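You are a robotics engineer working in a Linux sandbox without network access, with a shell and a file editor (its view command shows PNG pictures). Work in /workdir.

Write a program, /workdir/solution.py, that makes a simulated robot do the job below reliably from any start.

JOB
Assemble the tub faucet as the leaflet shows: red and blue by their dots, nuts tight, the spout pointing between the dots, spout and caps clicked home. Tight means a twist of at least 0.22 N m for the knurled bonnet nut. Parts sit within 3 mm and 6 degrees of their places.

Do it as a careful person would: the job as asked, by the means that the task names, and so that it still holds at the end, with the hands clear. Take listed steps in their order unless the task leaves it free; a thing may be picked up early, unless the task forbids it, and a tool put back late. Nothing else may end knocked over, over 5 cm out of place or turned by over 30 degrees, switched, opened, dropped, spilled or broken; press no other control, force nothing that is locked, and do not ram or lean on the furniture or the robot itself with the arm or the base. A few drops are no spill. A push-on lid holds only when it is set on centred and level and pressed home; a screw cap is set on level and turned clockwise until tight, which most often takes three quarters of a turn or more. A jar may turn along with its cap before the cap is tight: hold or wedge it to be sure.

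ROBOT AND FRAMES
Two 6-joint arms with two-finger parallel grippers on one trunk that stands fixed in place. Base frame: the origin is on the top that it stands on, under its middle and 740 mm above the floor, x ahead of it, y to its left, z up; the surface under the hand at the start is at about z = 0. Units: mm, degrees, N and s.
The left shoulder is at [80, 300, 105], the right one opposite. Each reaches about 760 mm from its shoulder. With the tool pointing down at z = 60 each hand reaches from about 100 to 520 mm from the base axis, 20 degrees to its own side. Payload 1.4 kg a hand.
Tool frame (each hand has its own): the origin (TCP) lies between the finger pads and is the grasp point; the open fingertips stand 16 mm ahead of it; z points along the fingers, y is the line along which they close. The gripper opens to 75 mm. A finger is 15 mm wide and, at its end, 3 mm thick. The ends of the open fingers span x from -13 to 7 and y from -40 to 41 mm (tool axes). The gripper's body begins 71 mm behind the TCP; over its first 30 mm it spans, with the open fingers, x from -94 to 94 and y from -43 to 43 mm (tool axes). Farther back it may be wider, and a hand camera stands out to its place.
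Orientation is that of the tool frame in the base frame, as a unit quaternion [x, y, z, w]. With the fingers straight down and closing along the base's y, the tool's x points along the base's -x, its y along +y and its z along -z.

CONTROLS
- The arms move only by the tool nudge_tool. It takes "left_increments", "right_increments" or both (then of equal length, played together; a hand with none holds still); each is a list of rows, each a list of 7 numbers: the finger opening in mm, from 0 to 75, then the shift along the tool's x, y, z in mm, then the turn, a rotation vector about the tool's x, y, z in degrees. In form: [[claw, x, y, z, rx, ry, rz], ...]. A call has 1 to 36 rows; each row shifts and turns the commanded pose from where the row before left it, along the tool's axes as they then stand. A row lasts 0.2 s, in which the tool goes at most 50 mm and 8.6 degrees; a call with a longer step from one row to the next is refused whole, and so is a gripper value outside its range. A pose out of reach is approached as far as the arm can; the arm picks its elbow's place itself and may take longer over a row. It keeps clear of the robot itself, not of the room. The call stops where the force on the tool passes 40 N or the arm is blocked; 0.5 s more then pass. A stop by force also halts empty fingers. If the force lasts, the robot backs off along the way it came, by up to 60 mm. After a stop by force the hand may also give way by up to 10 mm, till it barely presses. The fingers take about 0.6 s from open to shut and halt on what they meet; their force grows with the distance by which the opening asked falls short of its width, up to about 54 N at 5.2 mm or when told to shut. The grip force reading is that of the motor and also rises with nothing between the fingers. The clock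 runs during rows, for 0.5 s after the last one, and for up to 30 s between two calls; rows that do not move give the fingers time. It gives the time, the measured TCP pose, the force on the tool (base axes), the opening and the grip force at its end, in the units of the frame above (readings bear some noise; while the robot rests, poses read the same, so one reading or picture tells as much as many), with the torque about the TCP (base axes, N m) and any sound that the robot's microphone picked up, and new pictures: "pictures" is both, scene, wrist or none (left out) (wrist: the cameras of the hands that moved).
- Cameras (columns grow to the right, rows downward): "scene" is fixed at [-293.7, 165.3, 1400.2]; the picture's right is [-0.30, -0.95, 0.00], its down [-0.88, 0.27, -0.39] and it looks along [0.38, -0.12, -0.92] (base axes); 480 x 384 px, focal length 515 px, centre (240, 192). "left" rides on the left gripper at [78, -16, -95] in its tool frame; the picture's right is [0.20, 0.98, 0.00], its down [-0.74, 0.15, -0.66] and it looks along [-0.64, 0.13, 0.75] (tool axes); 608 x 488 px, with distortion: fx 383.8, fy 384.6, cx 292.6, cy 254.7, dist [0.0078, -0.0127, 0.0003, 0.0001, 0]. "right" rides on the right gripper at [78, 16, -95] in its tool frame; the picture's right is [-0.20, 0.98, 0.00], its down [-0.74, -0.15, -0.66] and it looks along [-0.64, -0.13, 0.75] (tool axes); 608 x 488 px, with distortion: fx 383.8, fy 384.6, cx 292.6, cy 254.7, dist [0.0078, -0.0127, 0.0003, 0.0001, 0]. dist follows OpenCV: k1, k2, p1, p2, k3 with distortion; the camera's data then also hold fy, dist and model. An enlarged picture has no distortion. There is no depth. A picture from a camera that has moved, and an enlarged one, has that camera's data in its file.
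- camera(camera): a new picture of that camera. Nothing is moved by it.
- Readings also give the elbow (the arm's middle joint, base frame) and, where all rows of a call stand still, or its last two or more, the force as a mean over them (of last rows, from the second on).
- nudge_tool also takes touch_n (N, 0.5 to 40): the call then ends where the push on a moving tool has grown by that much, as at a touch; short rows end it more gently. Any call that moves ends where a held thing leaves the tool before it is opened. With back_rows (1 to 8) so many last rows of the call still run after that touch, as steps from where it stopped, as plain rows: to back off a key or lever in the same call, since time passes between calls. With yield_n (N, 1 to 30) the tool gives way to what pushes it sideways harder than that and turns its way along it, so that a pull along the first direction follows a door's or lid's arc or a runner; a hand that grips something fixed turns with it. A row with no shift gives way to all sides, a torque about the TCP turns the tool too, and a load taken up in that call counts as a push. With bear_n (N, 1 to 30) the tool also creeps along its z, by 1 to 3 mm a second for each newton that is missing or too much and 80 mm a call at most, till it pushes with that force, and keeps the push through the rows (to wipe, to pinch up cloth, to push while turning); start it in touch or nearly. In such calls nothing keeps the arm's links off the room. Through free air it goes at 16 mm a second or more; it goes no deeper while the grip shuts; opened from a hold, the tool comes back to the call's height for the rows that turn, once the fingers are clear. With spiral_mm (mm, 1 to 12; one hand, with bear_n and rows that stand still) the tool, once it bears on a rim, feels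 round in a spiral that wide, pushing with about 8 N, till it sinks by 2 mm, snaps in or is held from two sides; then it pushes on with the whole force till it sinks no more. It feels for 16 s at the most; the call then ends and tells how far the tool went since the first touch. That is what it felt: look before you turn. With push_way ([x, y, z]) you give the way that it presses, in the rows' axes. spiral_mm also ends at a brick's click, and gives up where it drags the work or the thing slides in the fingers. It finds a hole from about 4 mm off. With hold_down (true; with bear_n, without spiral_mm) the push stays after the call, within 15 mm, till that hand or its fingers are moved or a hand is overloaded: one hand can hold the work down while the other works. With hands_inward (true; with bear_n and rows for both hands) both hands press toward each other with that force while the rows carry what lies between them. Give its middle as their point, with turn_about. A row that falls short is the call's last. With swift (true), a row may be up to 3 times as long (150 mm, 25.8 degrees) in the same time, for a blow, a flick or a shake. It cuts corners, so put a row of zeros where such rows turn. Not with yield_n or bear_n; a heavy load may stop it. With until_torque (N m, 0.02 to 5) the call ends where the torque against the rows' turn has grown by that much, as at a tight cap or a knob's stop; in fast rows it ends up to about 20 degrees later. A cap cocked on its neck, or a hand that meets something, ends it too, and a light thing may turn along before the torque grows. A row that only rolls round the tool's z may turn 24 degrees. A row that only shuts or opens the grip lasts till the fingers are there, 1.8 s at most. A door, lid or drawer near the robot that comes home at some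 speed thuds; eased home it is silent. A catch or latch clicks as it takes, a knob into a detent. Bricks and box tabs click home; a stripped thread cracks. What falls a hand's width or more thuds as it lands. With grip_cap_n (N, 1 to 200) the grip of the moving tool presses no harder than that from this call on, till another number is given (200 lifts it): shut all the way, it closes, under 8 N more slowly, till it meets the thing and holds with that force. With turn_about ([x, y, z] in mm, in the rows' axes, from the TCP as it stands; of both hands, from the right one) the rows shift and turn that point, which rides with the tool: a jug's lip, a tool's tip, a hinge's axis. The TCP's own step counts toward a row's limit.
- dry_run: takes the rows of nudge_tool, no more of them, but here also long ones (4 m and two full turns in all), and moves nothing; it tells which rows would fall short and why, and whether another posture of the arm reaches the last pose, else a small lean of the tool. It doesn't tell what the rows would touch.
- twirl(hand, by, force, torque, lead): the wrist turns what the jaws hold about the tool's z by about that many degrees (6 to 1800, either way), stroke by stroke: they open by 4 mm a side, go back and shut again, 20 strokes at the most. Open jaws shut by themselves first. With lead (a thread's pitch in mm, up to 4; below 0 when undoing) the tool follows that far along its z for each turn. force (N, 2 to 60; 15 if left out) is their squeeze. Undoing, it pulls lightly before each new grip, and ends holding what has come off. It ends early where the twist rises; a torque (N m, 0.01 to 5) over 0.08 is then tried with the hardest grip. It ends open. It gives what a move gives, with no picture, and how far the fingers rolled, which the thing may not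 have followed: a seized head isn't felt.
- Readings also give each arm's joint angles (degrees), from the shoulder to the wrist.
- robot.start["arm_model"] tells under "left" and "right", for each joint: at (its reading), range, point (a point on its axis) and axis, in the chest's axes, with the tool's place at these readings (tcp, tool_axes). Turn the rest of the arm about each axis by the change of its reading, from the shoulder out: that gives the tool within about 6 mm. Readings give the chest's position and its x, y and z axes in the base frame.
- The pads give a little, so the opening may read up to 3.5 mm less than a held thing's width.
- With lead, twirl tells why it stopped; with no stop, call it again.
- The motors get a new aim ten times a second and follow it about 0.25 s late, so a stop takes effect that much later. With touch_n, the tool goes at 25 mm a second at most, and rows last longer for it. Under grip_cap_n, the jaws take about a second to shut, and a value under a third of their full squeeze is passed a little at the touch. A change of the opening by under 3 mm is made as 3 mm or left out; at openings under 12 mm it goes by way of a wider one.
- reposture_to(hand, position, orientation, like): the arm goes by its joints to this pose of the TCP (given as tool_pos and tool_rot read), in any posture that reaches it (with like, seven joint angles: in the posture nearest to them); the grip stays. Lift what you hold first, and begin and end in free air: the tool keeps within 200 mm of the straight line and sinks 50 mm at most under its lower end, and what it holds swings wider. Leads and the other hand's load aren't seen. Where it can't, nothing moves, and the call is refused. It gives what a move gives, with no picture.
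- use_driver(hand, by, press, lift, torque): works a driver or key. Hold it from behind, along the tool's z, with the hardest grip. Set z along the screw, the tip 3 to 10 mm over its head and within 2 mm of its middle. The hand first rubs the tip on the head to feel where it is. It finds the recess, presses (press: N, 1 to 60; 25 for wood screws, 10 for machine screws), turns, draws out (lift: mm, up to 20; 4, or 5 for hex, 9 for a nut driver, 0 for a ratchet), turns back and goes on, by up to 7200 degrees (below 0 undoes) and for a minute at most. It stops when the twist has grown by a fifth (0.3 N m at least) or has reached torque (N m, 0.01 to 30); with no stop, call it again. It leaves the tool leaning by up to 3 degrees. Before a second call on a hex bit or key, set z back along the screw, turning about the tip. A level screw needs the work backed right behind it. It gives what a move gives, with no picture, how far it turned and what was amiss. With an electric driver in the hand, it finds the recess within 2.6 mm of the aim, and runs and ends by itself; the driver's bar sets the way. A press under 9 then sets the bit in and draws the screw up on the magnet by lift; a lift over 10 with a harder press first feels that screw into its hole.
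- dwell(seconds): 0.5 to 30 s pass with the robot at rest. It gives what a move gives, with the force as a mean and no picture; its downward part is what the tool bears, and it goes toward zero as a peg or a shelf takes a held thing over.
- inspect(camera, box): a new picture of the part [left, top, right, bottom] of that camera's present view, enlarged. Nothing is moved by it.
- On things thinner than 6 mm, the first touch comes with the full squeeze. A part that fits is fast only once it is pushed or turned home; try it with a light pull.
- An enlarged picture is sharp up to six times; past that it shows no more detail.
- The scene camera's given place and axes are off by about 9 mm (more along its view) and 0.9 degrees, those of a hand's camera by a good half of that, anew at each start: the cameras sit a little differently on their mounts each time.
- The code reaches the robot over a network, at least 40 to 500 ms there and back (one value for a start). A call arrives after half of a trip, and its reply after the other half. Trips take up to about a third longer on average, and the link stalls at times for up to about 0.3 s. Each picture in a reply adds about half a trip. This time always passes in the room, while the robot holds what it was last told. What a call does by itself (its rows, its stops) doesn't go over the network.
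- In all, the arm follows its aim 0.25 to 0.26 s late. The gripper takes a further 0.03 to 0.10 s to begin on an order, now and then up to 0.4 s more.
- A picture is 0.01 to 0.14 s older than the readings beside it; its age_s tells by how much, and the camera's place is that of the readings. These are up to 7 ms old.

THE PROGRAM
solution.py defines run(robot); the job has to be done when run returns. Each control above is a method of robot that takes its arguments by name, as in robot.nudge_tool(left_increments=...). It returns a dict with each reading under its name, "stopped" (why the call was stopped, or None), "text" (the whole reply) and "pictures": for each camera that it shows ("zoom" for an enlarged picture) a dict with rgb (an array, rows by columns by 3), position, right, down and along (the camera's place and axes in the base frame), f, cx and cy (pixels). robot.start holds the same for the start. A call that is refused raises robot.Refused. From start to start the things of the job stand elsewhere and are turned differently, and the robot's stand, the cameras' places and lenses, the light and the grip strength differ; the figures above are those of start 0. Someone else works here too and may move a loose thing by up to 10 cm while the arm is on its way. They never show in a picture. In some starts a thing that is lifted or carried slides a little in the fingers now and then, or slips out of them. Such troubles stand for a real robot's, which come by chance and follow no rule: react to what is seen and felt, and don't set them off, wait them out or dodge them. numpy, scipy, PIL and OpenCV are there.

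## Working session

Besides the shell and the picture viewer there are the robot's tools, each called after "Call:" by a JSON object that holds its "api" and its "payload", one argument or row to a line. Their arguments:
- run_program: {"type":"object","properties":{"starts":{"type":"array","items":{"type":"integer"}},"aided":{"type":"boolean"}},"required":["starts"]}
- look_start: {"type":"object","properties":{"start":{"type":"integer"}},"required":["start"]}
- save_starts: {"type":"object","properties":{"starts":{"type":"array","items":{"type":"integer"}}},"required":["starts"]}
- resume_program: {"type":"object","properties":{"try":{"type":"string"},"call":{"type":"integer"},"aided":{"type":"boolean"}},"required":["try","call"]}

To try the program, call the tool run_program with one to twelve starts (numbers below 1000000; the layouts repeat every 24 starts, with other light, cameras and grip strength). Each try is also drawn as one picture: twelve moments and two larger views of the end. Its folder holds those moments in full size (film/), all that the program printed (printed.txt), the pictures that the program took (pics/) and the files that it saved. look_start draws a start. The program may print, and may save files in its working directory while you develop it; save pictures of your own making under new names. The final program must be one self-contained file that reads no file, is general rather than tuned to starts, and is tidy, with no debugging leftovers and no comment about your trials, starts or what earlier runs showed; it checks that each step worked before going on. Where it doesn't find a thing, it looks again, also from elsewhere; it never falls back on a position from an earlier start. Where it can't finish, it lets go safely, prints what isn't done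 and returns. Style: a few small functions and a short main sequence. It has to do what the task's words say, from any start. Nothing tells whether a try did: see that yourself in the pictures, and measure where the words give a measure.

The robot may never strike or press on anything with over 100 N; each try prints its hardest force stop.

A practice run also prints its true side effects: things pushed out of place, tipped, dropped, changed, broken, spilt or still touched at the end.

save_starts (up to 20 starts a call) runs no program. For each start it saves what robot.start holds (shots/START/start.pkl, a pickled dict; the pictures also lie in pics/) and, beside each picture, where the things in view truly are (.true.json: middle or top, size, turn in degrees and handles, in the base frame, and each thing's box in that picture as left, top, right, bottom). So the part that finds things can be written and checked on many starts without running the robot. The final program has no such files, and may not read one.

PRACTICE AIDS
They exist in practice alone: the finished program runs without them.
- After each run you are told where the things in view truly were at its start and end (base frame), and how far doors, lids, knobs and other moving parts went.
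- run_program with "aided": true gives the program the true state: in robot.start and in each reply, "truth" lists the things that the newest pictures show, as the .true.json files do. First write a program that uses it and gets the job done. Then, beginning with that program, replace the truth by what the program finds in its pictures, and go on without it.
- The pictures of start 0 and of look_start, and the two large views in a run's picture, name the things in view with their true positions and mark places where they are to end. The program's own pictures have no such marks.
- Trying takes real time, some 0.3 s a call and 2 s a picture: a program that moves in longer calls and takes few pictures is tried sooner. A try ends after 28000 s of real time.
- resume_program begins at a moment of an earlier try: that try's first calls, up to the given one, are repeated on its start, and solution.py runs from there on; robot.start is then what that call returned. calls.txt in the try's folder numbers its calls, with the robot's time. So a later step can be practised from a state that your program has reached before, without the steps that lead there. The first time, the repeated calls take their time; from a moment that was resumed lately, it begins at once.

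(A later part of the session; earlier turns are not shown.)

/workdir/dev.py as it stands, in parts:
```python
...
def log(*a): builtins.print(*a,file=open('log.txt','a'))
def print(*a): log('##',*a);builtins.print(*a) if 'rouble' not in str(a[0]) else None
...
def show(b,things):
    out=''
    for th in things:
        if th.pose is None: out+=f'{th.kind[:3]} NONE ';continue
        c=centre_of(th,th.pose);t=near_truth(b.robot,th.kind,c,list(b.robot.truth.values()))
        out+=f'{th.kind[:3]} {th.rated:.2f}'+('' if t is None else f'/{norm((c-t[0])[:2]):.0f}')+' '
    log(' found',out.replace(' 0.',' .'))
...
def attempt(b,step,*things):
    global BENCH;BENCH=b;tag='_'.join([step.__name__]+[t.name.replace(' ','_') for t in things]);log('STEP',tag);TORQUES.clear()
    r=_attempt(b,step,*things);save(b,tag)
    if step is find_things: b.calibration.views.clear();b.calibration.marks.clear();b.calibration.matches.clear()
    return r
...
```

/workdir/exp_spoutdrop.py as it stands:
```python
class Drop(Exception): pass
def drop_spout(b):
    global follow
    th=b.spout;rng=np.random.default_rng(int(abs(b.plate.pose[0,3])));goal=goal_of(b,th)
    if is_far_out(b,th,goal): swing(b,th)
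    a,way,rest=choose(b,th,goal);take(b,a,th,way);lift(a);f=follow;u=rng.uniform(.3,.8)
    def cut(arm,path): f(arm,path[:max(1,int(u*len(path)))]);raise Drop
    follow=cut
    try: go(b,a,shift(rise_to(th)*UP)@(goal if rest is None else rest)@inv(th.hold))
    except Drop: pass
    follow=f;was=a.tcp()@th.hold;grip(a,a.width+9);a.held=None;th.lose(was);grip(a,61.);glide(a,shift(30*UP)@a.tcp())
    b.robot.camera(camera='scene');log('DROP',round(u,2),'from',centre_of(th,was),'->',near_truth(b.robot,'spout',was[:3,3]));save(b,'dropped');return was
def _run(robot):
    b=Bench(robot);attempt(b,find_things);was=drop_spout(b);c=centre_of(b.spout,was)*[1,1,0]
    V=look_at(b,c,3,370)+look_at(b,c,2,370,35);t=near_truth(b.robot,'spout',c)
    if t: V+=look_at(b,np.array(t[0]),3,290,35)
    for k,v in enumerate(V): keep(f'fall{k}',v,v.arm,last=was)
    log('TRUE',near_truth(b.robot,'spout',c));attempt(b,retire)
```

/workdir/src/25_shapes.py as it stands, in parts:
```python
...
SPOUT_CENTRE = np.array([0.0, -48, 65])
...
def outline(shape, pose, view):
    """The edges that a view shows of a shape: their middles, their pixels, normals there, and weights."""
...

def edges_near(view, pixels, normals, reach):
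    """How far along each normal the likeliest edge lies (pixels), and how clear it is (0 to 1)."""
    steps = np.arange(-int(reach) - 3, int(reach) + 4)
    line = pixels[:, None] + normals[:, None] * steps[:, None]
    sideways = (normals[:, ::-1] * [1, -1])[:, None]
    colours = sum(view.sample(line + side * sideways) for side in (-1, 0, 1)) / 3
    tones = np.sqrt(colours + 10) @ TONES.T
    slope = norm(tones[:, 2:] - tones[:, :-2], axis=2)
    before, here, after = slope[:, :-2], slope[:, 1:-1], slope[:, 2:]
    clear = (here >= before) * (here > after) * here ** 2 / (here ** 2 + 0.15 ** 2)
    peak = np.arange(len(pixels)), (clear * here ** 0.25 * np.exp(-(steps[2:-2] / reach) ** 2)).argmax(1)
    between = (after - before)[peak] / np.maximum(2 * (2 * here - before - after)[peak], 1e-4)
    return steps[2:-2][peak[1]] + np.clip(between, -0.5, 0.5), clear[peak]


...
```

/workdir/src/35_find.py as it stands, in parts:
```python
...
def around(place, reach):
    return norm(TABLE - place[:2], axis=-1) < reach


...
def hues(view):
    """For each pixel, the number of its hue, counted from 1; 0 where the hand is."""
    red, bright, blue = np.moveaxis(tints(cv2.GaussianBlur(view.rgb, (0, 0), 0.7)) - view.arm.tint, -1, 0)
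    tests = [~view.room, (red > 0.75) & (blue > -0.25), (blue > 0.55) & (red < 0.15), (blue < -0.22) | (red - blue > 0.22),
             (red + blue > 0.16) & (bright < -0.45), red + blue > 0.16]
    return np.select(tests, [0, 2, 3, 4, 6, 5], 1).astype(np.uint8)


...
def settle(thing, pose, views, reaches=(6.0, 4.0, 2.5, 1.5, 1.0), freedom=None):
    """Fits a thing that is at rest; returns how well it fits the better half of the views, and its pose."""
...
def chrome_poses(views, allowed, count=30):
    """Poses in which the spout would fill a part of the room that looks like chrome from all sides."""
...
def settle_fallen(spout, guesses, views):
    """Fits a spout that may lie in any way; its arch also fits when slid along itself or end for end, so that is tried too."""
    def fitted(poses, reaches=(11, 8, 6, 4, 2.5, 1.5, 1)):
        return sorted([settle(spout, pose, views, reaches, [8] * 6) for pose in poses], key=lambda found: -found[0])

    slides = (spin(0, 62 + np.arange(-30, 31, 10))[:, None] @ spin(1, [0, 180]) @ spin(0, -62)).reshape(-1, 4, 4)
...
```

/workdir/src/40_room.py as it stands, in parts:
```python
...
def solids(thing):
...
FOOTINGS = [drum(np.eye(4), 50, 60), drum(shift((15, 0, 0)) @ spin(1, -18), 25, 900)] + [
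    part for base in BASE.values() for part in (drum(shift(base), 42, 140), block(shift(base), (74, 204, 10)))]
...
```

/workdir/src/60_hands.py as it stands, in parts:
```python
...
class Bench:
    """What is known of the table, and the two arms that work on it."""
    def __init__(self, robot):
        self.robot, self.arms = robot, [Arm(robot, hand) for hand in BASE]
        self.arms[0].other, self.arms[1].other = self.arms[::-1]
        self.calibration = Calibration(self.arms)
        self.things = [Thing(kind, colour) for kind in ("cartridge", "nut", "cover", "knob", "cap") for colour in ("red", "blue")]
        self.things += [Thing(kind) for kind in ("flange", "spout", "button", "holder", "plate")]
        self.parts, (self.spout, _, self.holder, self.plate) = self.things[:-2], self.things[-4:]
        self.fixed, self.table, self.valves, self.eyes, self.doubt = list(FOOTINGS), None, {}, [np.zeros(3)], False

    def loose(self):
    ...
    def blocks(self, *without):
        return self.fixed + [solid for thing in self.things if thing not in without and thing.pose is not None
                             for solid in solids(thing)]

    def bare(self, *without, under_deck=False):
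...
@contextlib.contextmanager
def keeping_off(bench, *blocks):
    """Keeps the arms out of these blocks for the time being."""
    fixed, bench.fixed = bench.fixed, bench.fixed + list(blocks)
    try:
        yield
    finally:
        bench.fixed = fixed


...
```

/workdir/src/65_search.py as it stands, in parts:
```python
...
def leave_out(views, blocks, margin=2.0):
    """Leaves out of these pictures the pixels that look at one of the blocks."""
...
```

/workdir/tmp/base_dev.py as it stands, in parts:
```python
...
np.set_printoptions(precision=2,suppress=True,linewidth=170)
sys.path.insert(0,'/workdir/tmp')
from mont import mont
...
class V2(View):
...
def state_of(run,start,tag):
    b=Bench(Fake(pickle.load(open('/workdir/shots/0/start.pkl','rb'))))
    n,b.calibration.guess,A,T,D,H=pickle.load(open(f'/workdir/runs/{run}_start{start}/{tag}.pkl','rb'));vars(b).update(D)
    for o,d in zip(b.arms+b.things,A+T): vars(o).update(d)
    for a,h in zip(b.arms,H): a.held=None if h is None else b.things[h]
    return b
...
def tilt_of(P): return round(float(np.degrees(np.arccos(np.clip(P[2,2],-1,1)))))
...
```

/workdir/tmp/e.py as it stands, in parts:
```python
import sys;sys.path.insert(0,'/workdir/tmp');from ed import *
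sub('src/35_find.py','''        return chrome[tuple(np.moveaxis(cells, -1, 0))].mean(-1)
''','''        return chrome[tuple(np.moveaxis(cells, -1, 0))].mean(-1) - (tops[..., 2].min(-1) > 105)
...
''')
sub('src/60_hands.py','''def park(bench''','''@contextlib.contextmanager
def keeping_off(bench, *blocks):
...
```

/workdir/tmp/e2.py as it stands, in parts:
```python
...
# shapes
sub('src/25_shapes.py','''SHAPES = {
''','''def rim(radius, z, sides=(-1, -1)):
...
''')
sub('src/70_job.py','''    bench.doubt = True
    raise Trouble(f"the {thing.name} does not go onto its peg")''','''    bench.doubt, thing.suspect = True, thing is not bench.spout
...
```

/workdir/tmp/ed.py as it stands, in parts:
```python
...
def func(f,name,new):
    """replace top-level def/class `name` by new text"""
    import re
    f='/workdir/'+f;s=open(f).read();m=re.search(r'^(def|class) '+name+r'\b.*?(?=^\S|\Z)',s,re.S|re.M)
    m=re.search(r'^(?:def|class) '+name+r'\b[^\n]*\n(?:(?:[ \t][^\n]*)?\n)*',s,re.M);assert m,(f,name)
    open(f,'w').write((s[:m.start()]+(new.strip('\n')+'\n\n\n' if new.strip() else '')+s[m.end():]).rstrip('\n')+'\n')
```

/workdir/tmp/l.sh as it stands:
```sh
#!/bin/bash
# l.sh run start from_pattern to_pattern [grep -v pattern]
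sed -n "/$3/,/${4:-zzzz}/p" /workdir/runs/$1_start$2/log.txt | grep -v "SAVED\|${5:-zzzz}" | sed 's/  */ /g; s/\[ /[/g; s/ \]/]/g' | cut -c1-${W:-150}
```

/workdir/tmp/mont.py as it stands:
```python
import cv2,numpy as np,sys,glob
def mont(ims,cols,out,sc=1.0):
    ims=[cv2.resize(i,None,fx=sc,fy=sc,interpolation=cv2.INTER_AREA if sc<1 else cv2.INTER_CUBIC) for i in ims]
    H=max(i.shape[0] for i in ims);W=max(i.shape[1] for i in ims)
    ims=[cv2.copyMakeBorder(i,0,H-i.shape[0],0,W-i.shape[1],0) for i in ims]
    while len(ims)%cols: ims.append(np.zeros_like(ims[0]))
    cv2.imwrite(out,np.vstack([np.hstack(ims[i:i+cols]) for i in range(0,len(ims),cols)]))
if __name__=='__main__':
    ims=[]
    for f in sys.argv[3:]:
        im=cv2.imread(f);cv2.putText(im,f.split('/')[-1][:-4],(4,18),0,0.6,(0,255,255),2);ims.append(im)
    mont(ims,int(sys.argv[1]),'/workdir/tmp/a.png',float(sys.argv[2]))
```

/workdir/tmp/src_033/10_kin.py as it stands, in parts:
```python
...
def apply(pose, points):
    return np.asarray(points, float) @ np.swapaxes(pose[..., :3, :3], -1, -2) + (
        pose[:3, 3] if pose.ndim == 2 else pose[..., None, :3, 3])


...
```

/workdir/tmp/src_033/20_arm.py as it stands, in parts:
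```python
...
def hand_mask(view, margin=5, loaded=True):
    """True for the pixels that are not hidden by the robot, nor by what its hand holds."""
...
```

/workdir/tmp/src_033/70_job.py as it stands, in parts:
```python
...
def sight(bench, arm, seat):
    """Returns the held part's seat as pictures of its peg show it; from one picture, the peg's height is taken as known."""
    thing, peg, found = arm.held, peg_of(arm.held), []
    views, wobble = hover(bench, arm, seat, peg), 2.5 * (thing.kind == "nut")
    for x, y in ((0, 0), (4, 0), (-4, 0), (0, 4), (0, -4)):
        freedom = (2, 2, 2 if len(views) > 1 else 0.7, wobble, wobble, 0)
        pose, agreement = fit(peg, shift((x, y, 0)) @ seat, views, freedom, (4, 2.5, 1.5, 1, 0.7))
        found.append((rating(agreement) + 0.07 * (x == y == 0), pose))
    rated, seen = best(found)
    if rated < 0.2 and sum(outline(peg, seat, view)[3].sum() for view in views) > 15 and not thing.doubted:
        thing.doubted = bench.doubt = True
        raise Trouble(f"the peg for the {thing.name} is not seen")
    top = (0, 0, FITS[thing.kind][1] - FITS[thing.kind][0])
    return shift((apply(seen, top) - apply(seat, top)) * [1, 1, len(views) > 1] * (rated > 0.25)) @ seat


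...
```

```bash
cd /workdir && python3 - <<'E'
import sys;sys.path.insert(0,'/workdir/tmp');from ed import *
sub('src/60_hands.py','''        self.fixed, self.table, self.valves, self.eyes, self.doubt = list(FOOTINGS), None, {}, [np.zeros(3)], False
''','''        self.fixed, self.shunned, self.table, self.valves = list(FOOTINGS), [], None, {}
        self.eyes, self.doubt = [np.zeros(3)], False
''')
sub('src/60_hands.py','''        return self.fixed + [solid for thing in self.things if thing not in without and thing.pose is not None
                             for solid in solids(thing)]
''','''        placed = [thing for thing in self.things if thing not in without and thing.pose is not None]
        return self.fixed + self.shunned + [solid for thing in placed for solid in solids(thing)]
''')
func('src/60_hands.py','keeping_off','''def keeping_off(bench, *blocks):
    """Keeps the arms out of these blocks for the time being."""
    bench.shunned = list(blocks)
    try:
        yield
    finally:
        bench.shunned = []
''')
E
grep -n "contextmanager" -A3 src/60_hands.py; cat tmp/base_dev.py; grep -h "DROP\|TRUE" runs/034_start*/log.txt | cut -c1-200
```

```text
35:@contextlib.contextmanager
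36-def keeping_off(bench, *blocks):
37-    """Keeps the arms out of these blocks for the time being."""
38-    bench.shunned = list(blocks)
import os,glob,sys
os.environ['OMP_NUM_THREADS']='1';os.environ['OPENBLAS_NUM_THREADS']='1'
import pickle,time,json
for _f in sorted(glob.glob('/workdir/src/*.py')): exec(compile(open(_f).read(),_f,'exec'))
np.set_printoptions(precision=2,suppress=True,linewidth=170)
sys.path.insert(0,'/workdir/tmp')
from mont import mont
class Fake:
    def __init__(s,start): s.start=start
def load_survey(run):
    start,out=pickle.load(open(f'/workdir/runs/{run}/survey.pkl','rb'))
    rb=Fake(start);arms=[Arm(rb,h) for h in BASE];views=[];truth={};arms[0].other,arms[1].other=arms[::-1]
    for t in start.get('truth',[]): truth[(t['name'],tuple(t['centre']))]=t
    for aims,r in out:
        for t in r.get('truth',[]): truth[(t['name'],tuple(t['centre']))]=t
        for a in arms: a.aim=aims[a.hand];a.note(r)
        for a in arms: views.append(a.view(r['pictures'][a.hand]))
    return arms,views,list(truth.values())
def load_dense(run,arms):
    _,V=pickle.load(open(f'/workdir/runs/{run}/views.pkl','rb'));views=[]
    for h,aim,r in V:
        a=[x for x in arms if x.hand==h][0];a.aim=aim;a.note(r);views.append(a.view(r['pictures'][h]))
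    return views
RUNS=(0,1,3,5,6,8,11,13,17,20,22,23)
KIND={'valve cartridge':'cartridge','valve cover':'cover','crystal knob':'knob','spout flange':'flange','knurled bonnet nut':'nut','index cap':'cap','diverter button':'button','arched spout':'spout','spout holder':'holder','faucet deck plate':'plate'}
def true_pose(t):
    T=shift(np.array(t['centre'])*[1,1,0])@spin(2,t['yaw'])
    return T@shift(SEAT) if t['name']=='arched spout' else T
def calibrated(s,fresh=False):
    arms,views,truth=load_survey(f'008_start{s}');c=Calibration(arms);f=f'/workdir/tmp/cal{s}.pkl'
    if fresh or not os.path.exists(f):
        spots=c.begin(views);pickle.dump((c.guess,c.matches,c.marks,spots),open(f,'wb'))
    else:
        c.views=views;c.guess,c.matches,c.marks,spots=pickle.load(open(f,'rb'));c.cameras(c.guess)
        for v in views: v.place()
    return c,spots,truth
def draw(v,shape,pose,im=None,sc=1):
    im=cv2.resize(v.rgb[...,::-1],None,fx=sc,fy=sc,interpolation=cv2.INTER_CUBIC) if im is None else im
    for p in outline(shape,pose,v)[1]: cv2.circle(im,tuple(((p+.5)*sc-.5).round().astype(int)),1 if sc>1 else 0,(0,255,255),-1)
    return im
def load_close(s,arms):
    import re
    L=[l for l in open(f'/workdir/runs/010_start{s}/log.txt') if not l.startswith(' ')]
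    F=sorted(glob.glob(f'/workdir/runs/010_start{s}/pics/*_zoom.png'));views=[]
    for l,f in zip(L,F):
        h='left' if ' left ' in l else 'right';a=[x for x in arms if x.hand==h][0]
        aim,d,_=[np.array(x.split(),float) for x in re.findall(r'\[(.*?)\]',l)]
        n=int(f.split('/')[-1][:3])-1;f=f'/workdir/runs/010_start{s}/pics/{n:03d}_{h}'
        p=json.load(open(f+'.json'));p['rgb']=cv2.imread(f+'.png')[...,::-1];a.aim=aim;a.width=75.;views.append(a.view(p));views[-1].name=l.split(h)[0].strip()
    return views
def rigid(A,B):
    a,b=A.mean(0),B.mean(0);H=(A-a).T@(B-b);T=spin(2,np.degrees(np.arctan2(H[0,1]-H[1,0],H[0,0]+H[1,1])));T[:2,3]=(b-apply(T,a))[:2];return T
def align(views,truth):
    P=[t for t in truth if KIND.get(t['name']) in('cap','nut','cover','flange','button','cartridge','knob') and not t['tilt']]
    T=np.eye(4)
    for r in(16,0,0):
        out=[]
        for t in P:
            S=SHAPES[KIND[t['name']]];p0=T@true_pose(t);vs=sorted([v for v in views if v.shows(v.project(p0[:3,3]))],key=lambda v:norm(v.eye-p0[:3,3]))[:7]
            if r and KIND[t['name']] not in('cap','nut','cartridge'): continue
            b=max(((rating(a),p) for x in np.arange(-r,r+1,16) for y in np.arange(-r,r+1,16) for p,a in[fit(S,shift([x,y,0])@p0,vs,[10,10,6,0,0,0],(12,9,6,4,2,1.5,1))]),key=lambda t:t[0])
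            out.append((t,b[1],b[0],len(vs)))
        A=np.array([true_pose(o[0])[:3,3] for o in out]);B=np.array([o[1][:3,3] for o in out]);k=np.array([o[2]>.25 for o in out])
        for lim in(12,6,4):
            T=rigid(A[k],B[k]);e=B-apply(T,A);k2=k&(norm(e[:,:2],axis=1)<lim);k=k2 if k2.sum()>2 else k
    return T,out,e
_view=Arm.view
def _v(self,picture):
    v=_view(self,picture);v.q=backward(self.hand,picture_pose(picture)@inv(self.given_mount));v.sign=self.aim-v.q;return v
Arm.view=_v
def all_truth(s):
    T={}
    for f in glob.glob(f'/workdir/shots/{s}/pics/*.true.json'):
        for t in json.load(open(f))['things']: T[(t['name'],tuple(t['centre']))]=t
    if s in RUNS:
        st,out=pickle.load(open(f'/workdir/runs/008_start{s}/survey.pkl','rb'))
        for _,r in out:
            for t in r.get('truth',[]): T[(t['name'],tuple(t['centre']))]=t
    return list(T.values())
def run_views(run,pkl='found'):
    rb=Fake(pickle.load(open('/workdir/shots/0/start.pkl','rb')));b=Bench(rb)
    n,b.calibration.guess,A,T,b.fixed,H=pickle.load(open(f'/workdir/runs/{run}/{pkl}.pkl','rb'))
    for o,d in zip(b.arms+b.things,A+T): vars(o).update(d)
    def get(f,width=60.):
        f=f if '/' in f else f'/workdir/runs/{run}/pics/{f}'
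        p=json.load(open(f+'.json'));p['rgb']=cv2.imread(f+'.png')[...,::-1];a=b.arms['right' in f.split('/')[-1]]
        a.aim=backward(a.hand,picture_pose(p)@inv(a.given_mount));a.width=width;v=a.view(p);v.hues=hues(v);v.name=f.split('/')[-1];return v
    return b,get,[f[:-4] for f in sorted(glob.glob(f'/workdir/runs/{run}/pics/*t.png'))]
def crop(v,c,r=80,sc=4,shape=None,pose=None):
    im=cv2.resize(v.rgb[...,::-1],None,fx=sc,fy=sc,interpolation=cv2.INTER_CUBIC)
    if shape is not None: im=draw(v,shape,pose,im,sc)
    x,y=(v.project(c)*sc).astype(int);im=cv2.copyMakeBorder(im,*[r*sc]*4,0);return im[y:y+2*r*sc,x:x+2*r*sc]
class V2(View):
    def __init__(s,f):
        d=pickle.load(open(f,'rb'));s.body=[];vars(s).update(d);s.rgb=cv2.imdecode(d['png'],1);s.room=hand_mask(s,3,False)
        s.arm=type('A',(),{'tint':d['tint']});s.hues=hues(s)
def state_of(run,start,tag):
    b=Bench(Fake(pickle.load(open('/workdir/shots/0/start.pkl','rb'))))
    n,b.calibration.guess,A,T,D,H=pickle.load(open(f'/workdir/runs/{run}_start{start}/{tag}.pkl','rb'));vars(b).update(D)
    for o,d in zip(b.arms+b.things,A+T): vars(o).update(d)
    for a,h in zip(b.arms,H): a.held=None if h is None else b.things[h]
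    return b
def lean_of(g): return round(float(np.degrees(np.arctan2(-g[2,0],-g[2,2]))))
def tilt_of(P): return round(float(np.degrees(np.arccos(np.clip(P[2,2],-1,1)))))
def layout(n):
    d=[d for d in sorted(glob.glob('/workdir/runs/0[23]*_start*/find_things.pkl')) if int(d.split('start')[1].split('/')[0])%24==n and '026'<=d[14:17]<='033'][-1]
    b=state_of(d[14:17],d.split('start')[1].split('/')[0],'find_things')
    for a in b.arms: a.q=a.aim=a.parked
    return b
DROP 0.66 from [304.7  64.1 211. ] -> ([289.0, 89.0, 39.0], [-21.0, 100.0], 101, 61.0)
TRUE ([289.0, 89.0, 39.0], [-21.0, 100.0], 101, 61.0)
DROP 0.77 from [422.3 187.6 207.3] -> ([452.0, 216.0, 20.0], [0.0, 40.0], 90, 99.0)
TRUE ([452.0, 216.0, 20.0], [0.0, 40.0], 90, 99.0)
DROP 0.38 from [358.7 344.4 161.1] -> ([302.0, 396.0, 40.0], [-46.0, 127.0], 24, -138.0)
TRUE ([302.0, 396.0, 40.0], [-46.0, 127.0], 24, -138.0)
DROP 0.51 from [225.4 204.1 112. ] -> ([192.0, 226.0, 20.0], [0.0, 40.0], 90, -165.0)
TRUE ([192.0, 226.0, 20.0], [0.0, 40.0], 90, -165.0)
DROP 0.77 from [257.2 -21.3 187. ] -> ([232.0, 3.0, 61.0], [-38.0, 161.0], 60, -166.0)
TRUE ([232.0, 3.0, 61.0], [-38.0, 161.0], 60, -166.0)
DROP 0.62 from [310.  392.  237.7] -> ([302.0, 541.0, 40.0], [20.0, 60.0], 90, -47.0)
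TRUE ([302.0, 541.0, 40.0], [20.0, 60.0], 90, -47.0)
DROP 0.31 from [369.9  83.2 141. ] -> ([335.0, 66.0, 40.0], [20.0, 60.0], 90, 98.0)
TRUE ([335.0, 66.0, 40.0], [20.0, 60.0], 90, 98.0)
DROP 0.79 from [343.8  47.  174.6] -> ([343.0, 39.0, 52.0], [-22.0, 126.0], 11, -83.0)
TRUE ([343.0, 39.0, 52.0], [-22.0, 126.0], 11, -83.0)
DROP 0.65 from [390.2 310.7 158.1] -> ([404.0, 348.0, 76.0], [-17.0, 169.0], 33, -30.0)
TRUE ([404.0, 348.0, 76.0], [-17.0, 169.0], 33, -30.0)
DROP 0.61 from [330.3 206.  177.4] -> ([338.0, 249.0, 20.0], [0.0, 40.0], 90, 71.0)
TRUE ([338.0, 249.0, 20.0], [0.0, 40.0], 90, 71.0)
```

```bash
cd /workdir && cat > tmp/h2.py <<'E'
exec(open('/workdir/tmp/base_dev.py').read())
for s in map(int,sys.argv[1:]):
    F=sorted(glob.glob(f'/workdir/runs/034_start{s}/views/*fall*'));V=[V2(f) for f in F];t=[t for t in V[0].truth if t['name']=='arched spout'][0];b=state_of('034',s,'dropped');th=b.spout;t0=time.time()
    for v in V: v.room=hand_mask(v);v.hues=hues(v)
    leave_out(V,b.blocks(b.plate,b.holder),6)
    G=chrome_poses(V[:5],b.table&around(apply(th.last,SPOUT_CENTRE),280));t1=time.time()
    err=lambda P:(norm(apply(P,(0,-57.5,60))-t['centre']).round().item(),tilt_of(P)-t['tilt'])
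    r,P=settle_fallen(th,G,V[:5]);t2=time.time();r2,P2=settle_fallen(th,[P],V[2:])
    print(s,t['centre'],t['tilt'],min(err(g) for g in G),round(r,2),err(P),[round(outline(th.shape,P,v)[3].sum()) for v in V[:5]],round(r2,2),err(P2),[round(outline(th.shape,P2,v)[3].sum()) for v in V[2:]],flush=True)
E
(python3 tmp/h2.py 1 6 0 2 3 > tmp/o1 &  python3 tmp/h2.py 9 10 14 17 20 > tmp/o2; wait); cat tmp/o1 tmp/o2
```

```text
1 [452.0, 216.0, 20.0] 90 (141.0, -33) 0.26 (154.0, -62) [12, 7, 129, 29, 21] 0.08 (157.0, -36) [97, 17, 15, 49, 9, 1]
6 [404.0, 348.0, 76.0] 33 (62.0, 42) 0.36 (167.0, 34) [3, 93, 114, 25, 51] 0.26 (164.0, 48) [100, 40, 54, 51, 97, 108]
0 [289.0, 89.0, 39.0] 101 (3.0, -13) 0.31 (1.0, -6) [135, 158, 155, 169, 184] 0.31 (2.0, 0) [145, 167, 178, 133, 144, 98]
2 [302.0, 541.0, 40.0] 90 (12.0, -16) 0.31 (12.0, -10) [94, 78, 93, 178, 79] 0.24 (7.0, -5) [97, 182, 81, 172, 188, 183]
3 [343.0, 39.0, 52.0] 11 (3.0, 2) 0.39 (2.0, -1) [133, 149, 144, 140, 87] 0.39 (1.0, 0) [145, 134, 89, 157, 131, 163]
9 [338.0, 249.0, 20.0] 90 (3.0, 4) 0.36 (14.0, 7) [100, 82, 61, 167, 162] 0.33 (3.0, 2) [59, 142, 143, 148, 144, 139]
10 [302.0, 396.0, 40.0] 24 (6.0, 9) 0.36 (2.0, -1) [162, 163, 191, 148, 168] 0.35 (2.0, -1) [190, 148, 166, 194, 163, 176]
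14 [192.0, 226.0, 20.0] 90 (1.0, -2) 0.32 (3.0, 7) [140, 135, 147, 141, 145] 0.33 (2.0, 2) [143, 142, 144, 128, 134, 154]
17 [232.0, 3.0, 61.0] 60 (9.0, -2) 0.3 (5.0, -1) [154, 103, 154, 165, 172] 0.33 (2.0, -1) [154, 172, 167, 157, 147, 130]
20 [335.0, 66.0, 40.0] 90 (2.0, 4) 0.31 (2.0, 4) [163, 161, 140, 171, 171] 0.32 (1.0, -1) [142, 170, 177, 123, 178, 151]
```

```bash
cd /workdir && python3 - <<'E'
import sys;sys.path.insert(0,'/workdir/tmp');from ed import *
sub('src/35_find.py','''        return sorted([settle(spout, pose, views, reaches, [8] * 6) for pose in poses], key=lambda found: -found[0])
''','''        found = [settle(spout, pose, views, reaches, [8] * 6) for pose in poses]
        found = [(rated * min(in_sight(spout.shape, pose, views) / len(views) / 110, 1), pose) for rated, pose in found]
        return sorted(found, key=lambda entry: -entry[0])
''')
sub('src/25_shapes.py','''def edges_near(''','''def in_sight(shape, pose, views):
    """How much of a shape's outline the views show."""
    return sum(outline(shape, pose, view)[3].sum() for view in views)


def edges_near(''')
sub('src/70_job.py','sum(outline(peg, seat, view)[3].sum() for view in views) > 15','in_sight(peg, seat, views) > 15')
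s=open('exp_spoutdrop.py').read()
s=s[:s.index('def _run')]+'''def _run(robot):
    b=Bench(robot);attempt(b,find_things);attempt(b,put_on,b.things[10]);was=drop_spout(b)
    log('RESULT',attempt(b,put_on,b.spout));attempt(b,retire)
'''
open('exp_spoutdrop.py','w').write(s)
E
python3 tmp/h2.py 1 6; python3 build.py dev.py exp_spoutdrop.py; df -h /workdir | tail -1; du -sh runs
```

```text
1 [452.0, 216.0, 20.0] 90 (141.0, -33) 0.11 (144.0, -61) [12, 7, 109, 85, 83] 0.03 (130.0, 19) [93, 75, 55, 70, 65, 40]
6 [404.0, 348.0, 76.0] 33 (62.0, 42) 0.19 (167.0, 34) [3, 93, 114, 25, 51] 0.18 (164.0, 48) [100, 40, 54, 51, 97, 108]
2321 lines
/dev/vda        252G  5.3G   76G   7% /
3.6G	runs
```

Call:
{"api": "run_program", "payload": {
  "starts": [0,2,3,9,10,14,17,20],
  "aided": true
}}

```text
start 0: the program ran to its end; ended at 629 s after 213 calls; force stops 0; side effects: none; picture: runs/035_start0/film.png
truly, at the start (base frame, mm): faucet deck plate middle [257.0, 2.0, 43.0], turned 2.0 degrees; valve cartridge middle [159.0, 250.0, 41.0], turned -99.0 degrees; valve cover middle [493.0, -266.0, 21.0], turned -47.0 degrees; crystal knob middle [188.0, 118.0, 18.0], turned -105.0 degrees; valve cartridge middle [109.0, 396.0, 41.0], turned -115.0 degrees; valve cover middle [182.0, -271.0, 21.0], turned -51.0 degrees; crystal knob middle [148.0, -399.0, 18.0], turned 170.0 degrees; spout flange middle [319.0, -392.0, 6.0], turned 33.0 degrees; knurled bonnet nut middle [254.0, -97.0, 11.0], turned -15.0 degrees; index cap middle [302.0, -273.0, 7.0], turned -76.0 degrees; knurled bonnet nut middle [414.0, -236.0, 11.0], turned -105.0 degrees; index cap middle [342.0, -148.0, 7.0], turned -90.0 degrees; arched spout middle [410.0, 451.0, 80.0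], turned -96.0 degrees; diverter button middle [241.0, 425.0, 9.0], turned -63.0 degrees; spout holder middle [410.0, 451.0, 44.0], turned -96.0 degrees; leaflet middle [619.0, 69.0, 133.0], turned -98.0 degrees
truly, at the end (base frame, mm): faucet deck plate middle [257.0, 2.0, 43.0], turned 2.0 degrees; valve cartridge middle [159.0, 250.0, 41.0], turned -99.0 degrees; valve cover middle [493.0, -266.0, 21.0], turned -47.0 degrees; crystal knob middle [188.0, 118.0, 18.0], turned -105.0 degrees; valve cartridge middle [109.0, 396.0, 41.0], turned -115.0 degrees; valve cover middle [182.0, -271.0, 21.0], turned -51.0 degrees; crystal knob middle [148.0, -399.0, 18.0], turned 170.0 degrees; spout flange middle [256.0, 14.0, 52.0], turned 106.0 degrees; knurled bonnet nut middle [254.0, -97.0, 11.0], turned -15.0 degrees; index cap middle [302.0, -273.0, 7.0], turned -76.0 degrees; knurled bonnet nut middle [414.0, -236.0, 11.0], turned -105.0 degrees; index cap middle [342.0, -148.0, 7.0], turned -90.0 degrees; arched spout middle [257.0, -43.0, 118.0], turned 1.0 degrees; spout holder middle [410.0, 451.0, 44.0], turned -96.0 degrees

start 2: the program ran to its end; ended at 653 s after 256 calls; force stops 0; side effects: none; picture: runs/035_start2/film.png
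truly, at the start (base frame, mm): faucet deck plate middle [306.0, 187.0, 43.0], turned -92.0 degrees; valve cartridge middle [89.0, 419.0, 41.0], turned 2.0 degrees; valve cover middle [457.0, -238.0, 21.0], turned 16.0 degrees; crystal knob middle [195.0, 77.0, 18.0], turned -143.0 degrees; valve cartridge middle [445.0, 373.0, 41.0], turned -169.0 degrees; valve cover middle [40.0, -101.0, 21.0], turned -109.0 degrees; crystal knob middle [288.0, -311.0, 18.0], turned 107.0 degrees; spout flange middle [489.0, 5.0, 6.0], turned 157.0 degrees; knurled bonnet nut middle [241.0, -74.0, 11.0], turned -120.0 degrees; knurled bonnet nut middle [433.0, -160.0, 11.0], turned -101.0 degrees; arched spout middle [340.0, 551.0, 80.0], turned -93.0 degrees; leaflet middle [648.0, 206.0, 133.0], turned -89.0 degrees; spout holder middle [340.0, 551.0, 44.0], turned -93.0 degrees
truly, at the end (base frame, mm): faucet deck plate middle [306.0, 187.0, 43.0], turned -92.0 degrees; valve cartridge middle [89.0, 419.0, 41.0], turned 2.0 degrees; valve cover middle [457.0, -238.0, 21.0], turned 16.0 degrees; crystal knob middle [195.0, 77.0, 18.0], turned -143.0 degrees; valve cartridge middle [445.0, 373.0, 41.0], turned -169.0 degrees; crystal knob middle [288.0, -311.0, 18.0], turned 107.0 degrees; spout flange middle [318.0, 186.0, 52.0], turned 139.0 degrees; knurled bonnet nut middle [241.0, -74.0, 11.0], turned -120.0 degrees; arched spout middle [330.0, 383.0, 20.0], turned 142.0 degrees; spout holder middle [340.0, 551.0, 44.0], turned -93.0 degrees

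start 3: the program ran to its end; ended at 925 s after 321 calls; force stops 0; side effects: none; picture: runs/035_start3/film.png
truly, at the start (base frame, mm): faucet deck plate middle [330.0, 0.0, 43.0], turned -90.0 degrees; valve cover middle [484.0, -262.0, 21.0], turned 39.0 degrees; crystal knob middle [187.0, -170.0, 18.0], turned 117.0 degrees; valve cartridge middle [546.0, 341.0, 41.0], turned 9.0 degrees; valve cover middle [377.0, -239.0, 21.0], turned -168.0 degrees; crystal knob middle [226.0, 37.0, 18.0], turned 52.0 degrees; spout flange middle [459.0, 18.0, 6.0], turned -121.0 degrees; index cap middle [381.0, -426.0, 7.0], turned -72.0 degrees; knurled bonnet nut middle [249.0, -338.0, 11.0], turned -70.0 degrees; index cap middle [343.0, -334.0, 7.0], turned 123.0 degrees; arched spout middle [372.0, 330.0, 80.0], turned -90.0 degrees; diverter button middle [58.0, 95.0, 9.0], turned 144.0 degrees; spout holder middle [373.0, 330.0, 44.0], turned -90.0 degrees; leaflet middle [627.0, 71.0, 133.0], turned -85.0 degrees
truly, at the end (base frame, mm): faucet deck plate middle [330.0, 0.0, 43.0], turned -90.0 degrees; valve cartridge middle [187.0, 414.0, 41.0], turned 148.0 degrees; crystal knob middle [187.0, -170.0, 18.0], turned 117.0 degrees; valve cartridge middle [546.0, 341.0, 41.0], turned 9.0 degrees; valve cover middle [377.0, -239.0, 21.0], turned -168.0 degrees; knurled bonnet nut middle [157.0, -241.0, 11.0], turned 70.0 degrees; index cap middle [381.0, -426.0, 7.0], turned -72.0 degrees; knurled bonnet nut middle [249.0, -338.0, 11.0], turned -70.0 degrees; index cap middle [343.0, -334.0, 7.0], turned 123.0 degrees; arched spout middle [284.0, 0.0, 118.0], turned -90.0 degrees; diverter button middle [58.0, 95.0, 9.0],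 turned 144.0 degrees; spout holder middle [373.0, 330.0, 44.0], turned -90.0 degrees

start 9: the program ran to its end; ended at 494 s after 186 calls; force stops 0; side effects: none; picture: runs/035_start9/film.png
truly, at the start (base frame, mm): faucet deck plate middle [283.0, 110.0, 43.0], turned 177.0 degrees; valve cartridge middle [251.0, 358.0, 41.0], turned 19.0 degrees; valve cover middle [555.0, -164.0, 21.0], turned -115.0 degrees; crystal knob middle [264.0, 259.0, 18.0], turned 18.0 degrees; valve cover middle [131.0, -205.0, 21.0], turned 62.0 degrees; crystal knob middle [378.0, -219.0, 18.0], turned 78.0 degrees; spout flange middle [108.0, -61.0, 6.0], turned -22.0 degrees; knurled bonnet nut middle [222.0, -57.0, 11.0], turned -150.0 degrees; index cap middle [223.0, -135.0, 7.0], turned -71.0 degrees; knurled bonnet nut middle [290.0, -286.0, 11.0], turned -77.0 degrees; index cap middle [259.0, -203.0, 7.0], turned -39.0 degrees; arched spout middle [354.0, 519.0, 80.0], turned -94.0 degrees; diverter button middle [203.0, 546.0, 9.0], turned -155.0 degrees; spout holder middle [354.0, 519.0, 44.0], turned -94.0 degrees; leaflet middle [596.0, 117.0, 133.0], turned -91.0 degrees
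truly, at the end (base frame, mm): faucet deck plate middle [283.0, 110.0, 43.0], turned 177.0 degrees; valve cartridge middle [251.0, 358.0, 41.0], turned 19.0 degrees; valve cover middle [555.0, -164.0, 21.0], turned -115.0 degrees; crystal knob middle [264.0, 259.0, 18.0], turned 18.0 degrees; valve cartridge middle [228.0, 434.0, 41.0], turned -88.0 degrees; valve cover middle [131.0, -205.0, 21.0], turned 62.0 degrees; crystal knob middle [378.0, -219.0, 18.0], turned 78.0 degrees; spout flange middle [282.0, 98.0, 52.0], turned 10.0 degrees; knurled bonnet nut middle [222.0, -57.0, 11.0], turned -150.0 degrees; index cap middle [223.0, -135.0, 7.0], turned -71.0 degrees; knurled bonnet nut middle [290.0, -286.0, 11.0], turned -77.0 degrees; index cap middle [259.0, -203.0, 7.0], turned -39.0 degrees; arched spout middle [286.0, 155.0, 118.0], turned 176.0 degrees; diverter button middle [203.0, 546.0, 9.0], turned -155.0 degrees; spout holder middle [354.0, 519.0, 44.0], turned -94.0 degrees

start 10: the program ran to its end; ended at 557 s after 188 calls; force stops 0; side effects: none; picture: runs/035_start10/film.png
truly, at the start (base frame, mm): faucet deck plate middle [311.0, 142.0, 43.0], turned 155.0 degrees; valve cartridge middle [261.0, 318.0, 41.0], turned 154.0 degrees; valve cover middle [349.0, -338.0, 21.0], turned -57.0 degrees; crystal knob middle [489.0, -48.0, 18.0], turned -22.0 degrees; valve cartridge middle [392.0, 635.0, 41.0], turned -6.0 degrees; valve cover middle [136.0, -193.0, 21.0], turned -43.0 degrees; crystal knob middle [200.0, -45.0, 18.0], turned -125.0 degrees; spout flange middle [121.0, -41.0, 6.0], turned -172.0 degrees; knurled bonnet nut middle [305.0, -50.0, 11.0], turned -81.0 degrees; index cap middle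 [235.0, -121.0, 7.0], turned -121.0 degrees; knurled bonnet nut middle [428.0, -185.0, 11.0], turned 179.0 degrees; index cap middle [403.0, -96.0, 7.0], turned 136.0 degrees; arched spout middle [345.0, 497.0, 80.0], turned -92.0 degrees; diverter button middle [243.0, 369.0, 9.0], turned -115.0 degrees; spout holder middle [345.0, 497.0, 44.0], turned -92.0 degrees; leaflet middle [650.0, 279.0, 133.0], turned -91.0 degrees
truly, at the end (base frame, mm): faucet deck plate middle [311.0, 142.0, 43.0], turned 155.0 degrees; valve cartridge middle [261.0, 318.0, 41.0], turned 154.0 degrees; valve cover middle [349.0, -338.0, 21.0], turned -57.0 degrees; crystal knob middle [489.0, -48.0, 18.0], turned -22.0 degrees; valve cartridge middle [392.0, 635.0, 41.0], turned -6.0 degrees; valve cover middle [136.0, -193.0, 21.0], turned -43.0 degrees; crystal knob middle [200.0, -45.0, 18.0], turned -125.0 degrees; spout flange middle [305.0, 132.0, 52.0], turned 162.0 degrees; knurled bonnet nut middle [305.0, -50.0, 11.0], turned -81.0 degrees; index cap middle [235.0, -121.0, 7.0], turned -121.0 degrees; knurled bonnet nut middle [428.0, -185.0, 11.0], turned 179.0 degrees; index cap middle [403.0, -96.0, 7.0], turned 136.0 degrees; arched spout middle [330.0, 183.0, 118.0], turned 155.0 degrees; diverter button middle [243.0, 369.0, 9.0], turned -115.0 degrees; spout holder middle [345.0, 498.0, 44.0], turned -92.0 degrees

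start 14: the program ran to its end; ended at 544 s after 190 calls; force stops 0; side effects: none; picture: runs/035_start14/film.png
truly, at the start (base frame, mm): faucet deck plate middle [239.0, 103.0, 43.0], turned -4.0 degrees; valve cartridge middle [449.0, 211.0, 41.0], turned 92.0 degrees; valve cover middle [154.0, -104.0, 21.0], turned 98.0 degrees; crystal knob middle [421.0, -7.0, 18.0], turned 95.0 degrees; valve cartridge middle [381.0, 238.0, 41.0], turned 163.0 degrees; valve cover middle [242.0, -278.0, 21.0], turned -99.0 degrees; crystal knob middle [442.0, -418.0, 18.0], turned -4.0 degrees; spout flange middle [425.0, -154.0, 6.0], turned 9.0 degrees; knurled bonnet nut middle [347.0, -128.0, 11.0], turned -74.0 degrees; index cap middle [351.0, -315.0, 7.0], turned -90.0 degrees; knurled bonnet nut middle [314.0, -366.0, 11.0], turned -108.0 degrees; index cap middle [338.0, -262.0, 7.0], turned 81.0 degrees; arched spout middle [240.0, 406.0, 80.0], turned -114.0 degrees; spout holder middle [240.0, 406.0, 44.0], turned -114.0 degrees; leaflet middle [643.0, 39.0, 133.0], turned -89.0 degrees
truly, at the end (base frame, mm): faucet deck plate middle [239.0, 103.0, 43.0], turned -4.0 degrees; valve cartridge middle [449.0, 211.0, 41.0], turned 92.0 degrees; valve cover middle [154.0, -104.0, 21.0], turned 98.0 degrees; crystal knob middle [421.0, -7.0, 18.0], turned 95.0 degrees; valve cartridge middle [381.0, 238.0, 41.0], turned 163.0 degrees; valve cover middle [242.0, -278.0, 21.0], turned -99.0 degrees; crystal knob middle [442.0, -418.0, 18.0], turned -4.0 degrees; spout flange middle [239.0, 115.0, 52.0], turned 54.0 degrees; knurled bonnet nut middle [347.0, -128.0, 11.0], turned -74.0 degrees; index cap middle [351.0, -315.0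, 7.0], turned -90.0 degrees; knurled bonnet nut middle [314.0, -366.0, 11.0], turned -108.0 degrees; index cap middle [338.0, -262.0, 7.0], turned 81.0 degrees; arched spout middle [220.0, 202.0, 20.0], turned -175.0 degrees; diverter button middle [103.0, 199.0, 9.0], turned -156.0 degrees; spout holder middle [242.0, 406.0, 44.0], turned -114.0 degrees

start 17: the program ran to its end; ended at 419 s after 147 calls; force stops 0; side effects: none; picture: runs/035_start17/film.png
truly, at the start (base frame, mm): faucet deck plate middle [250.0, -68.0, 43.0], turned 172.0 degrees; valve cartridge middle [208.0, 399.0, 41.0], turned -29.0 degrees; valve cover middle [477.0, -220.0, 21.0], turned -168.0 degrees; crystal knob middle [302.0, 69.0, 18.0], turned -127.0 degrees; valve cartridge middle [153.0, 152.0, 41.0], turned 84.0 degrees; valve cover middle [439.0, -329.0, 21.0], turned -174.0 degrees; crystal knob middle [258.0, -354.0, 18.0], turned 140.0 degrees; spout flange middle [413.0, -474.0, 6.0], turned -115.0 degrees; knurled bonnet nut middle [279.0, -223.0, 11.0], turned -117.0 degrees; index cap middle [175.0, -366.0, 7.0], turned 34.0 degrees; knurled bonnet nut middle [334.0, -444.0, 11.0], turned -108.0 degrees; index cap middle [348.0, -279.0, 7.0], turned -37.0 degrees; arched spout middle [360.0, 247.0, 80.0], turned -91.0 degrees; diverter button middle [142.0, 66.0, 9.0], turned -67.0 degrees; spout holder middle [360.0, 251.0, 44.0], turned -96.0 degrees; leaflet middle [645.0, 69.0, 133.0], turned -92.0 degrees
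truly, at the end (base frame, mm): faucet deck plate middle [250.0, -68.0, 43.0], turned 172.0 degrees; valve cartridge middle [208.0, 399.0, 41.0], turned -29.0 degrees; valve cover middle [477.0, -220.0, 21.0], turned -168.0 degrees; crystal knob middle [362.0, 130.0, 18.0], turned 147.0 degrees; valve cartridge middle [153.0, 152.0, 41.0], turned 84.0 degrees; valve cover middle [439.0, -329.0, 21.0], turned -174.0 degrees; crystal knob middle [258.0, -354.0, 18.0], turned 140.0 degrees; spout flange middle [248.0, -81.0, 52.0], turned -39.0 degrees; knurled bonnet nut middle [279.0, -223.0, 11.0], turned -117.0 degrees; index cap middle [175.0, -366.0, 7.0], turned 34.0 degrees; knurled bonnet nut middle [334.0, -444.0, 11.0], turned -108.0 degrees; index cap middle [348.0, -279.0, 7.0], turned -37.0 degrees; arched spout middle [339.0, 10.0, 44.0], turned 79.0 degrees; spout holder middle [360.0, 251.0, 44.0], turned -96.0 degrees

start 20: the program ran to its end; ended at 1372 s after 408 calls; force stops 0; side effects: none; picture: runs/035_start20/film.png
truly, at the start (base frame, mm): faucet deck plate middle [336.0, -165.0, 43.0], turned -96.0 degrees; valve cartridge middle [372.0, 258.0, 41.0], turned -165.0 degrees; valve cover middle [476.0, -359.0, 21.0], turned 126.0 degrees; crystal knob middle [317.0, -577.0, 18.0], turned -86.0 degrees; valve cartridge middle [103.0, -141.0, 41.0], turned 10.0 degrees; valve cover middle [606.0, -512.0, 21.0], turned 14.0 degrees; crystal knob middle [350.0, -697.0, 18.0], turned 48.0 degrees; spout flange middle [345.0, -425.0, 6.0], turned 156.0 degrees; knurled bonnet nut middle [180.0, -334.0, 11.0], turned -107.0 degrees; index cap middle [143.0, -607.0, 7.0], turned -111.0 degrees; knurled bonnet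 nut middle [389.0, -568.0, 11.0], turned 176.0 degrees; arched spout middle [372.0, 130.0, 80.0], turned -90.0 degrees; diverter button middle [224.0, -196.0, 9.0], turned -19.0 degrees; spout holder middle [373.0, 130.0, 44.0], turned -90.0 degrees
truly, at the end (base frame, mm): faucet deck plate middle [336.0, -165.0, 43.0], turned -96.0 degrees; valve cartridge middle [372.0, 258.0, 41.0], turned -165.0 degrees; valve cover middle [476.0, -359.0, 21.0], turned 126.0 degrees; crystal knob middle [317.0, -577.0, 18.0], turned -86.0 degrees; valve cartridge middle [103.0, -141.0, 41.0], turned 10.0 degrees; valve cover middle [606.0, -512.0, 21.0], turned 14.0 degrees; crystal knob middle [350.0, -697.0, 18.0], turned 48.0 degrees; spout flange middle [348.0, -167.0, 52.0], turned -132.0 degrees; knurled bonnet nut middle [180.0, -334.0, 11.0], turned -107.0 degrees; knurled bonnet nut middle [389.0, -568.0, 11.0], turned 176.0 degrees; index cap middle [362.0, -513.0, 7.0], turned 36.0 degrees; arched spout middle [291.0, -161.0, 118.0], turned -96.0 degrees; diverter button middle [224.0, -196.0, 9.0], turned -19.0 degrees; spout holder middle [372.0, 130.0, 44.0], turned -90.0 degrees
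a look is left out: a move fell short
```

```bash
cd /workdir; for s in 2 14 17; do echo "=== $s"; W=190 tmp/l.sh 035 $s DROP RESULT "bear\|looked at" | head -40; done; for s in 3 20; do echo == $s; W=190 tmp/l.sh 035 $s DROP RESULT | grep "##\|on_post\|plan\|left\b" | grep -v looked; done
```

```text
=== 2
DROP 0.62 from [365.2 330. 180.3] -> ([330.0, 383.0, 20.0], [0.0, 40.0], 90, 142.0)
STEP put_on_spout
 on_post 0.18 [296.9 227.6 61.5] -1.8 134.6 ([330.0, 383.0, 20.0], [0.0, 40.0], 90, 142.0)
 found spo .18/159 
## trouble: no hand gets hold of the spout
## trouble: no hand gets hold of the spout
## trouble: no hand gets hold of the spout
## trouble: no hand gets hold of the spout
## trouble: no hand gets hold of the spout
## trouble: no hand gets hold of the spout
## trouble: no hand gets hold of the spout
RESULT False
=== 14
DROP 0.51 from [224.1 205.2 115.1] -> ([210.0, 219.0, 39.0], [-21.0, 100.0], 101, 87.0)
STEP put_on_spout
 on_post 0.3 [212.8 219.7 41.9] 91.5 106.0 ([210.0, 219.0, 39.0], [-21.0, 100.0], 101, 87.0)
 found spo .30/3 
 plan spout left lean -74.0 at [294.9 231.7 36.8] relay (array([239.5, 115.9]), 84.0)
 [132] settle 0.19 moved [5.1 -0.9 -0.7] 0.0 err [7.9 -0.1 2.2] yaw 91.4 87.0
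 lifted [209.9 243.3 79.5] 91.8 106.2 w 38.5 ([206.0, 231.0, 44.0], [-24.0, 112.0], 127, 134.0) ([242.0, 406.0, 44.0], [0.0, 87.0], 0, -114.0)
 rest [239.5 115.9 57.] tilt 0.0 tool 74.4
 ! 140 nudge_tool ['stopped in row 14 (left hand): the held thing left the tool; the commanded pose is now the measured one']
## trouble: a move was stopped (stopped in row 14 (left hand): the held thing left the tool; the commanded pose is now the measured one)
 on_post 0.27 [221.9 203. 17.5] 81.5 94.9 ([220.0, 202.0, 20.0], [0.0, 40.0], 90, -175.0)
 found spo .27/2 
## trouble: no hand gets hold of the spout
## trouble: no hand gets hold of the spout
## trouble: no hand gets hold of the spout
## trouble: no hand gets hold of the spout
## trouble: no hand gets hold of the spout
## trouble: no hand gets hold of the spout
RESULT False
=== 17
DROP 0.77 from [258.8 -20.4 187.5] -> ([339.0, 10.0, 44.0], [-30.0, 119.0], 128, 79.0)
STEP put_on_spout
 on_post 0.28 [338.1 9.8 44.4] 81.8 127.7 ([339.0, 10.0, 44.0], [-30.0, 119.0], 128, 79.0)
 found spo .28/1 
## trouble: no hand gets hold of the spout
## trouble: no hand gets hold of the spout
## trouble: no hand gets hold of the spout
## trouble: no hand gets hold of the spout
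## trouble: no hand gets hold of the spout
## trouble: no hand gets hold of the spout
## trouble: no hand gets hold of the spout
RESULT False
== 3
 on_post 0.28 [175. 84. 19.9] 72.0 93.4 ([175.0, 87.0, 20.0], [0.0, 40.0], 90, 151.0)
 plan spout left lean -74.0 at [239.8 32.1 21.8] relay (array([342.4, -0.4]), -60.0)
 left spout [312.6 47.1 117.] -150.0 truth ([312.0, 53.0, 116.0], [50.0, 181.0], 4, -150.0)
 on_post 0.44 [311.6 52.2 115.3] -149.7 4.0 ([312.0, 53.0, 116.0], [50.0, 181.0], 4, -150.0)
 plan spout left lean 16.0 at [343. -0.7 59.4] relay None
 left spout [284.9 -0.4 117.] -90.0 truth ([284.0, 0.0, 118.0], [57.0, 178.0], 0, -90.0)
== 20
 on_post 0.25 [321.1 -55.1 48.4] -119.7 71.9 ([318.0, -56.0, 53.0], [-28.0, 135.0], 68, -115.0)
 plan spout left lean -58.0 at [398.9 -79.6 64.3] relay (array([350.3, -166.7]), 60.0)
## trouble: a place is out of the left arm's reach
 left spout [407.4 -160.2 117.1] 96.6 truth ([408.0, -165.0, 116.0], [52.0, 181.0], 3, 91.0)
 on_post 0.38 [410.3 -164.6 114.9] 92.7 3.8 ([408.0, -165.0, 116.0], [52.0, 181.0], 3, 91.0)
 plan spout right lean 16.0 at [349. -167.2 58.8] relay (array([350.3, -166.7]), -72.0)
 left spout [338.5 -110.6 117.5] -167.4 truth ([336.0, -108.0, 117.0], [53.0, 180.0], 3, -168.0)
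 on_post 0.33 [336.8 -106.9 115.6] -167.4 3.8 ([336.0, -108.0, 117.0], [53.0, 180.0], 3, -168.0)
 plan spout left lean 32.0 at [349.9 -166.8 59.6] relay (array([350.3, -166.7]), -36.0)
## a look is left out: a move fell short
 left spout [305.7 -129.7 118.3] -131.4 truth ([302.0, -128.0, 116.0], [51.0, 181.0], 3, -130.0)
 on_post 0.27 [304.3 -127. 115.3] -131.2 4.3 ([302.0, -128.0, 116.0], [51.0, 181.0], 3, -130.0)
 plan spout right lean 8.0 at [351.1 -167.4 59.7] relay None
 left spout [293. -161.3 117.1] -95.4 truth ([291.0, -161.0, 118.0], [57.0, 178.0], 0, -96.0)
```

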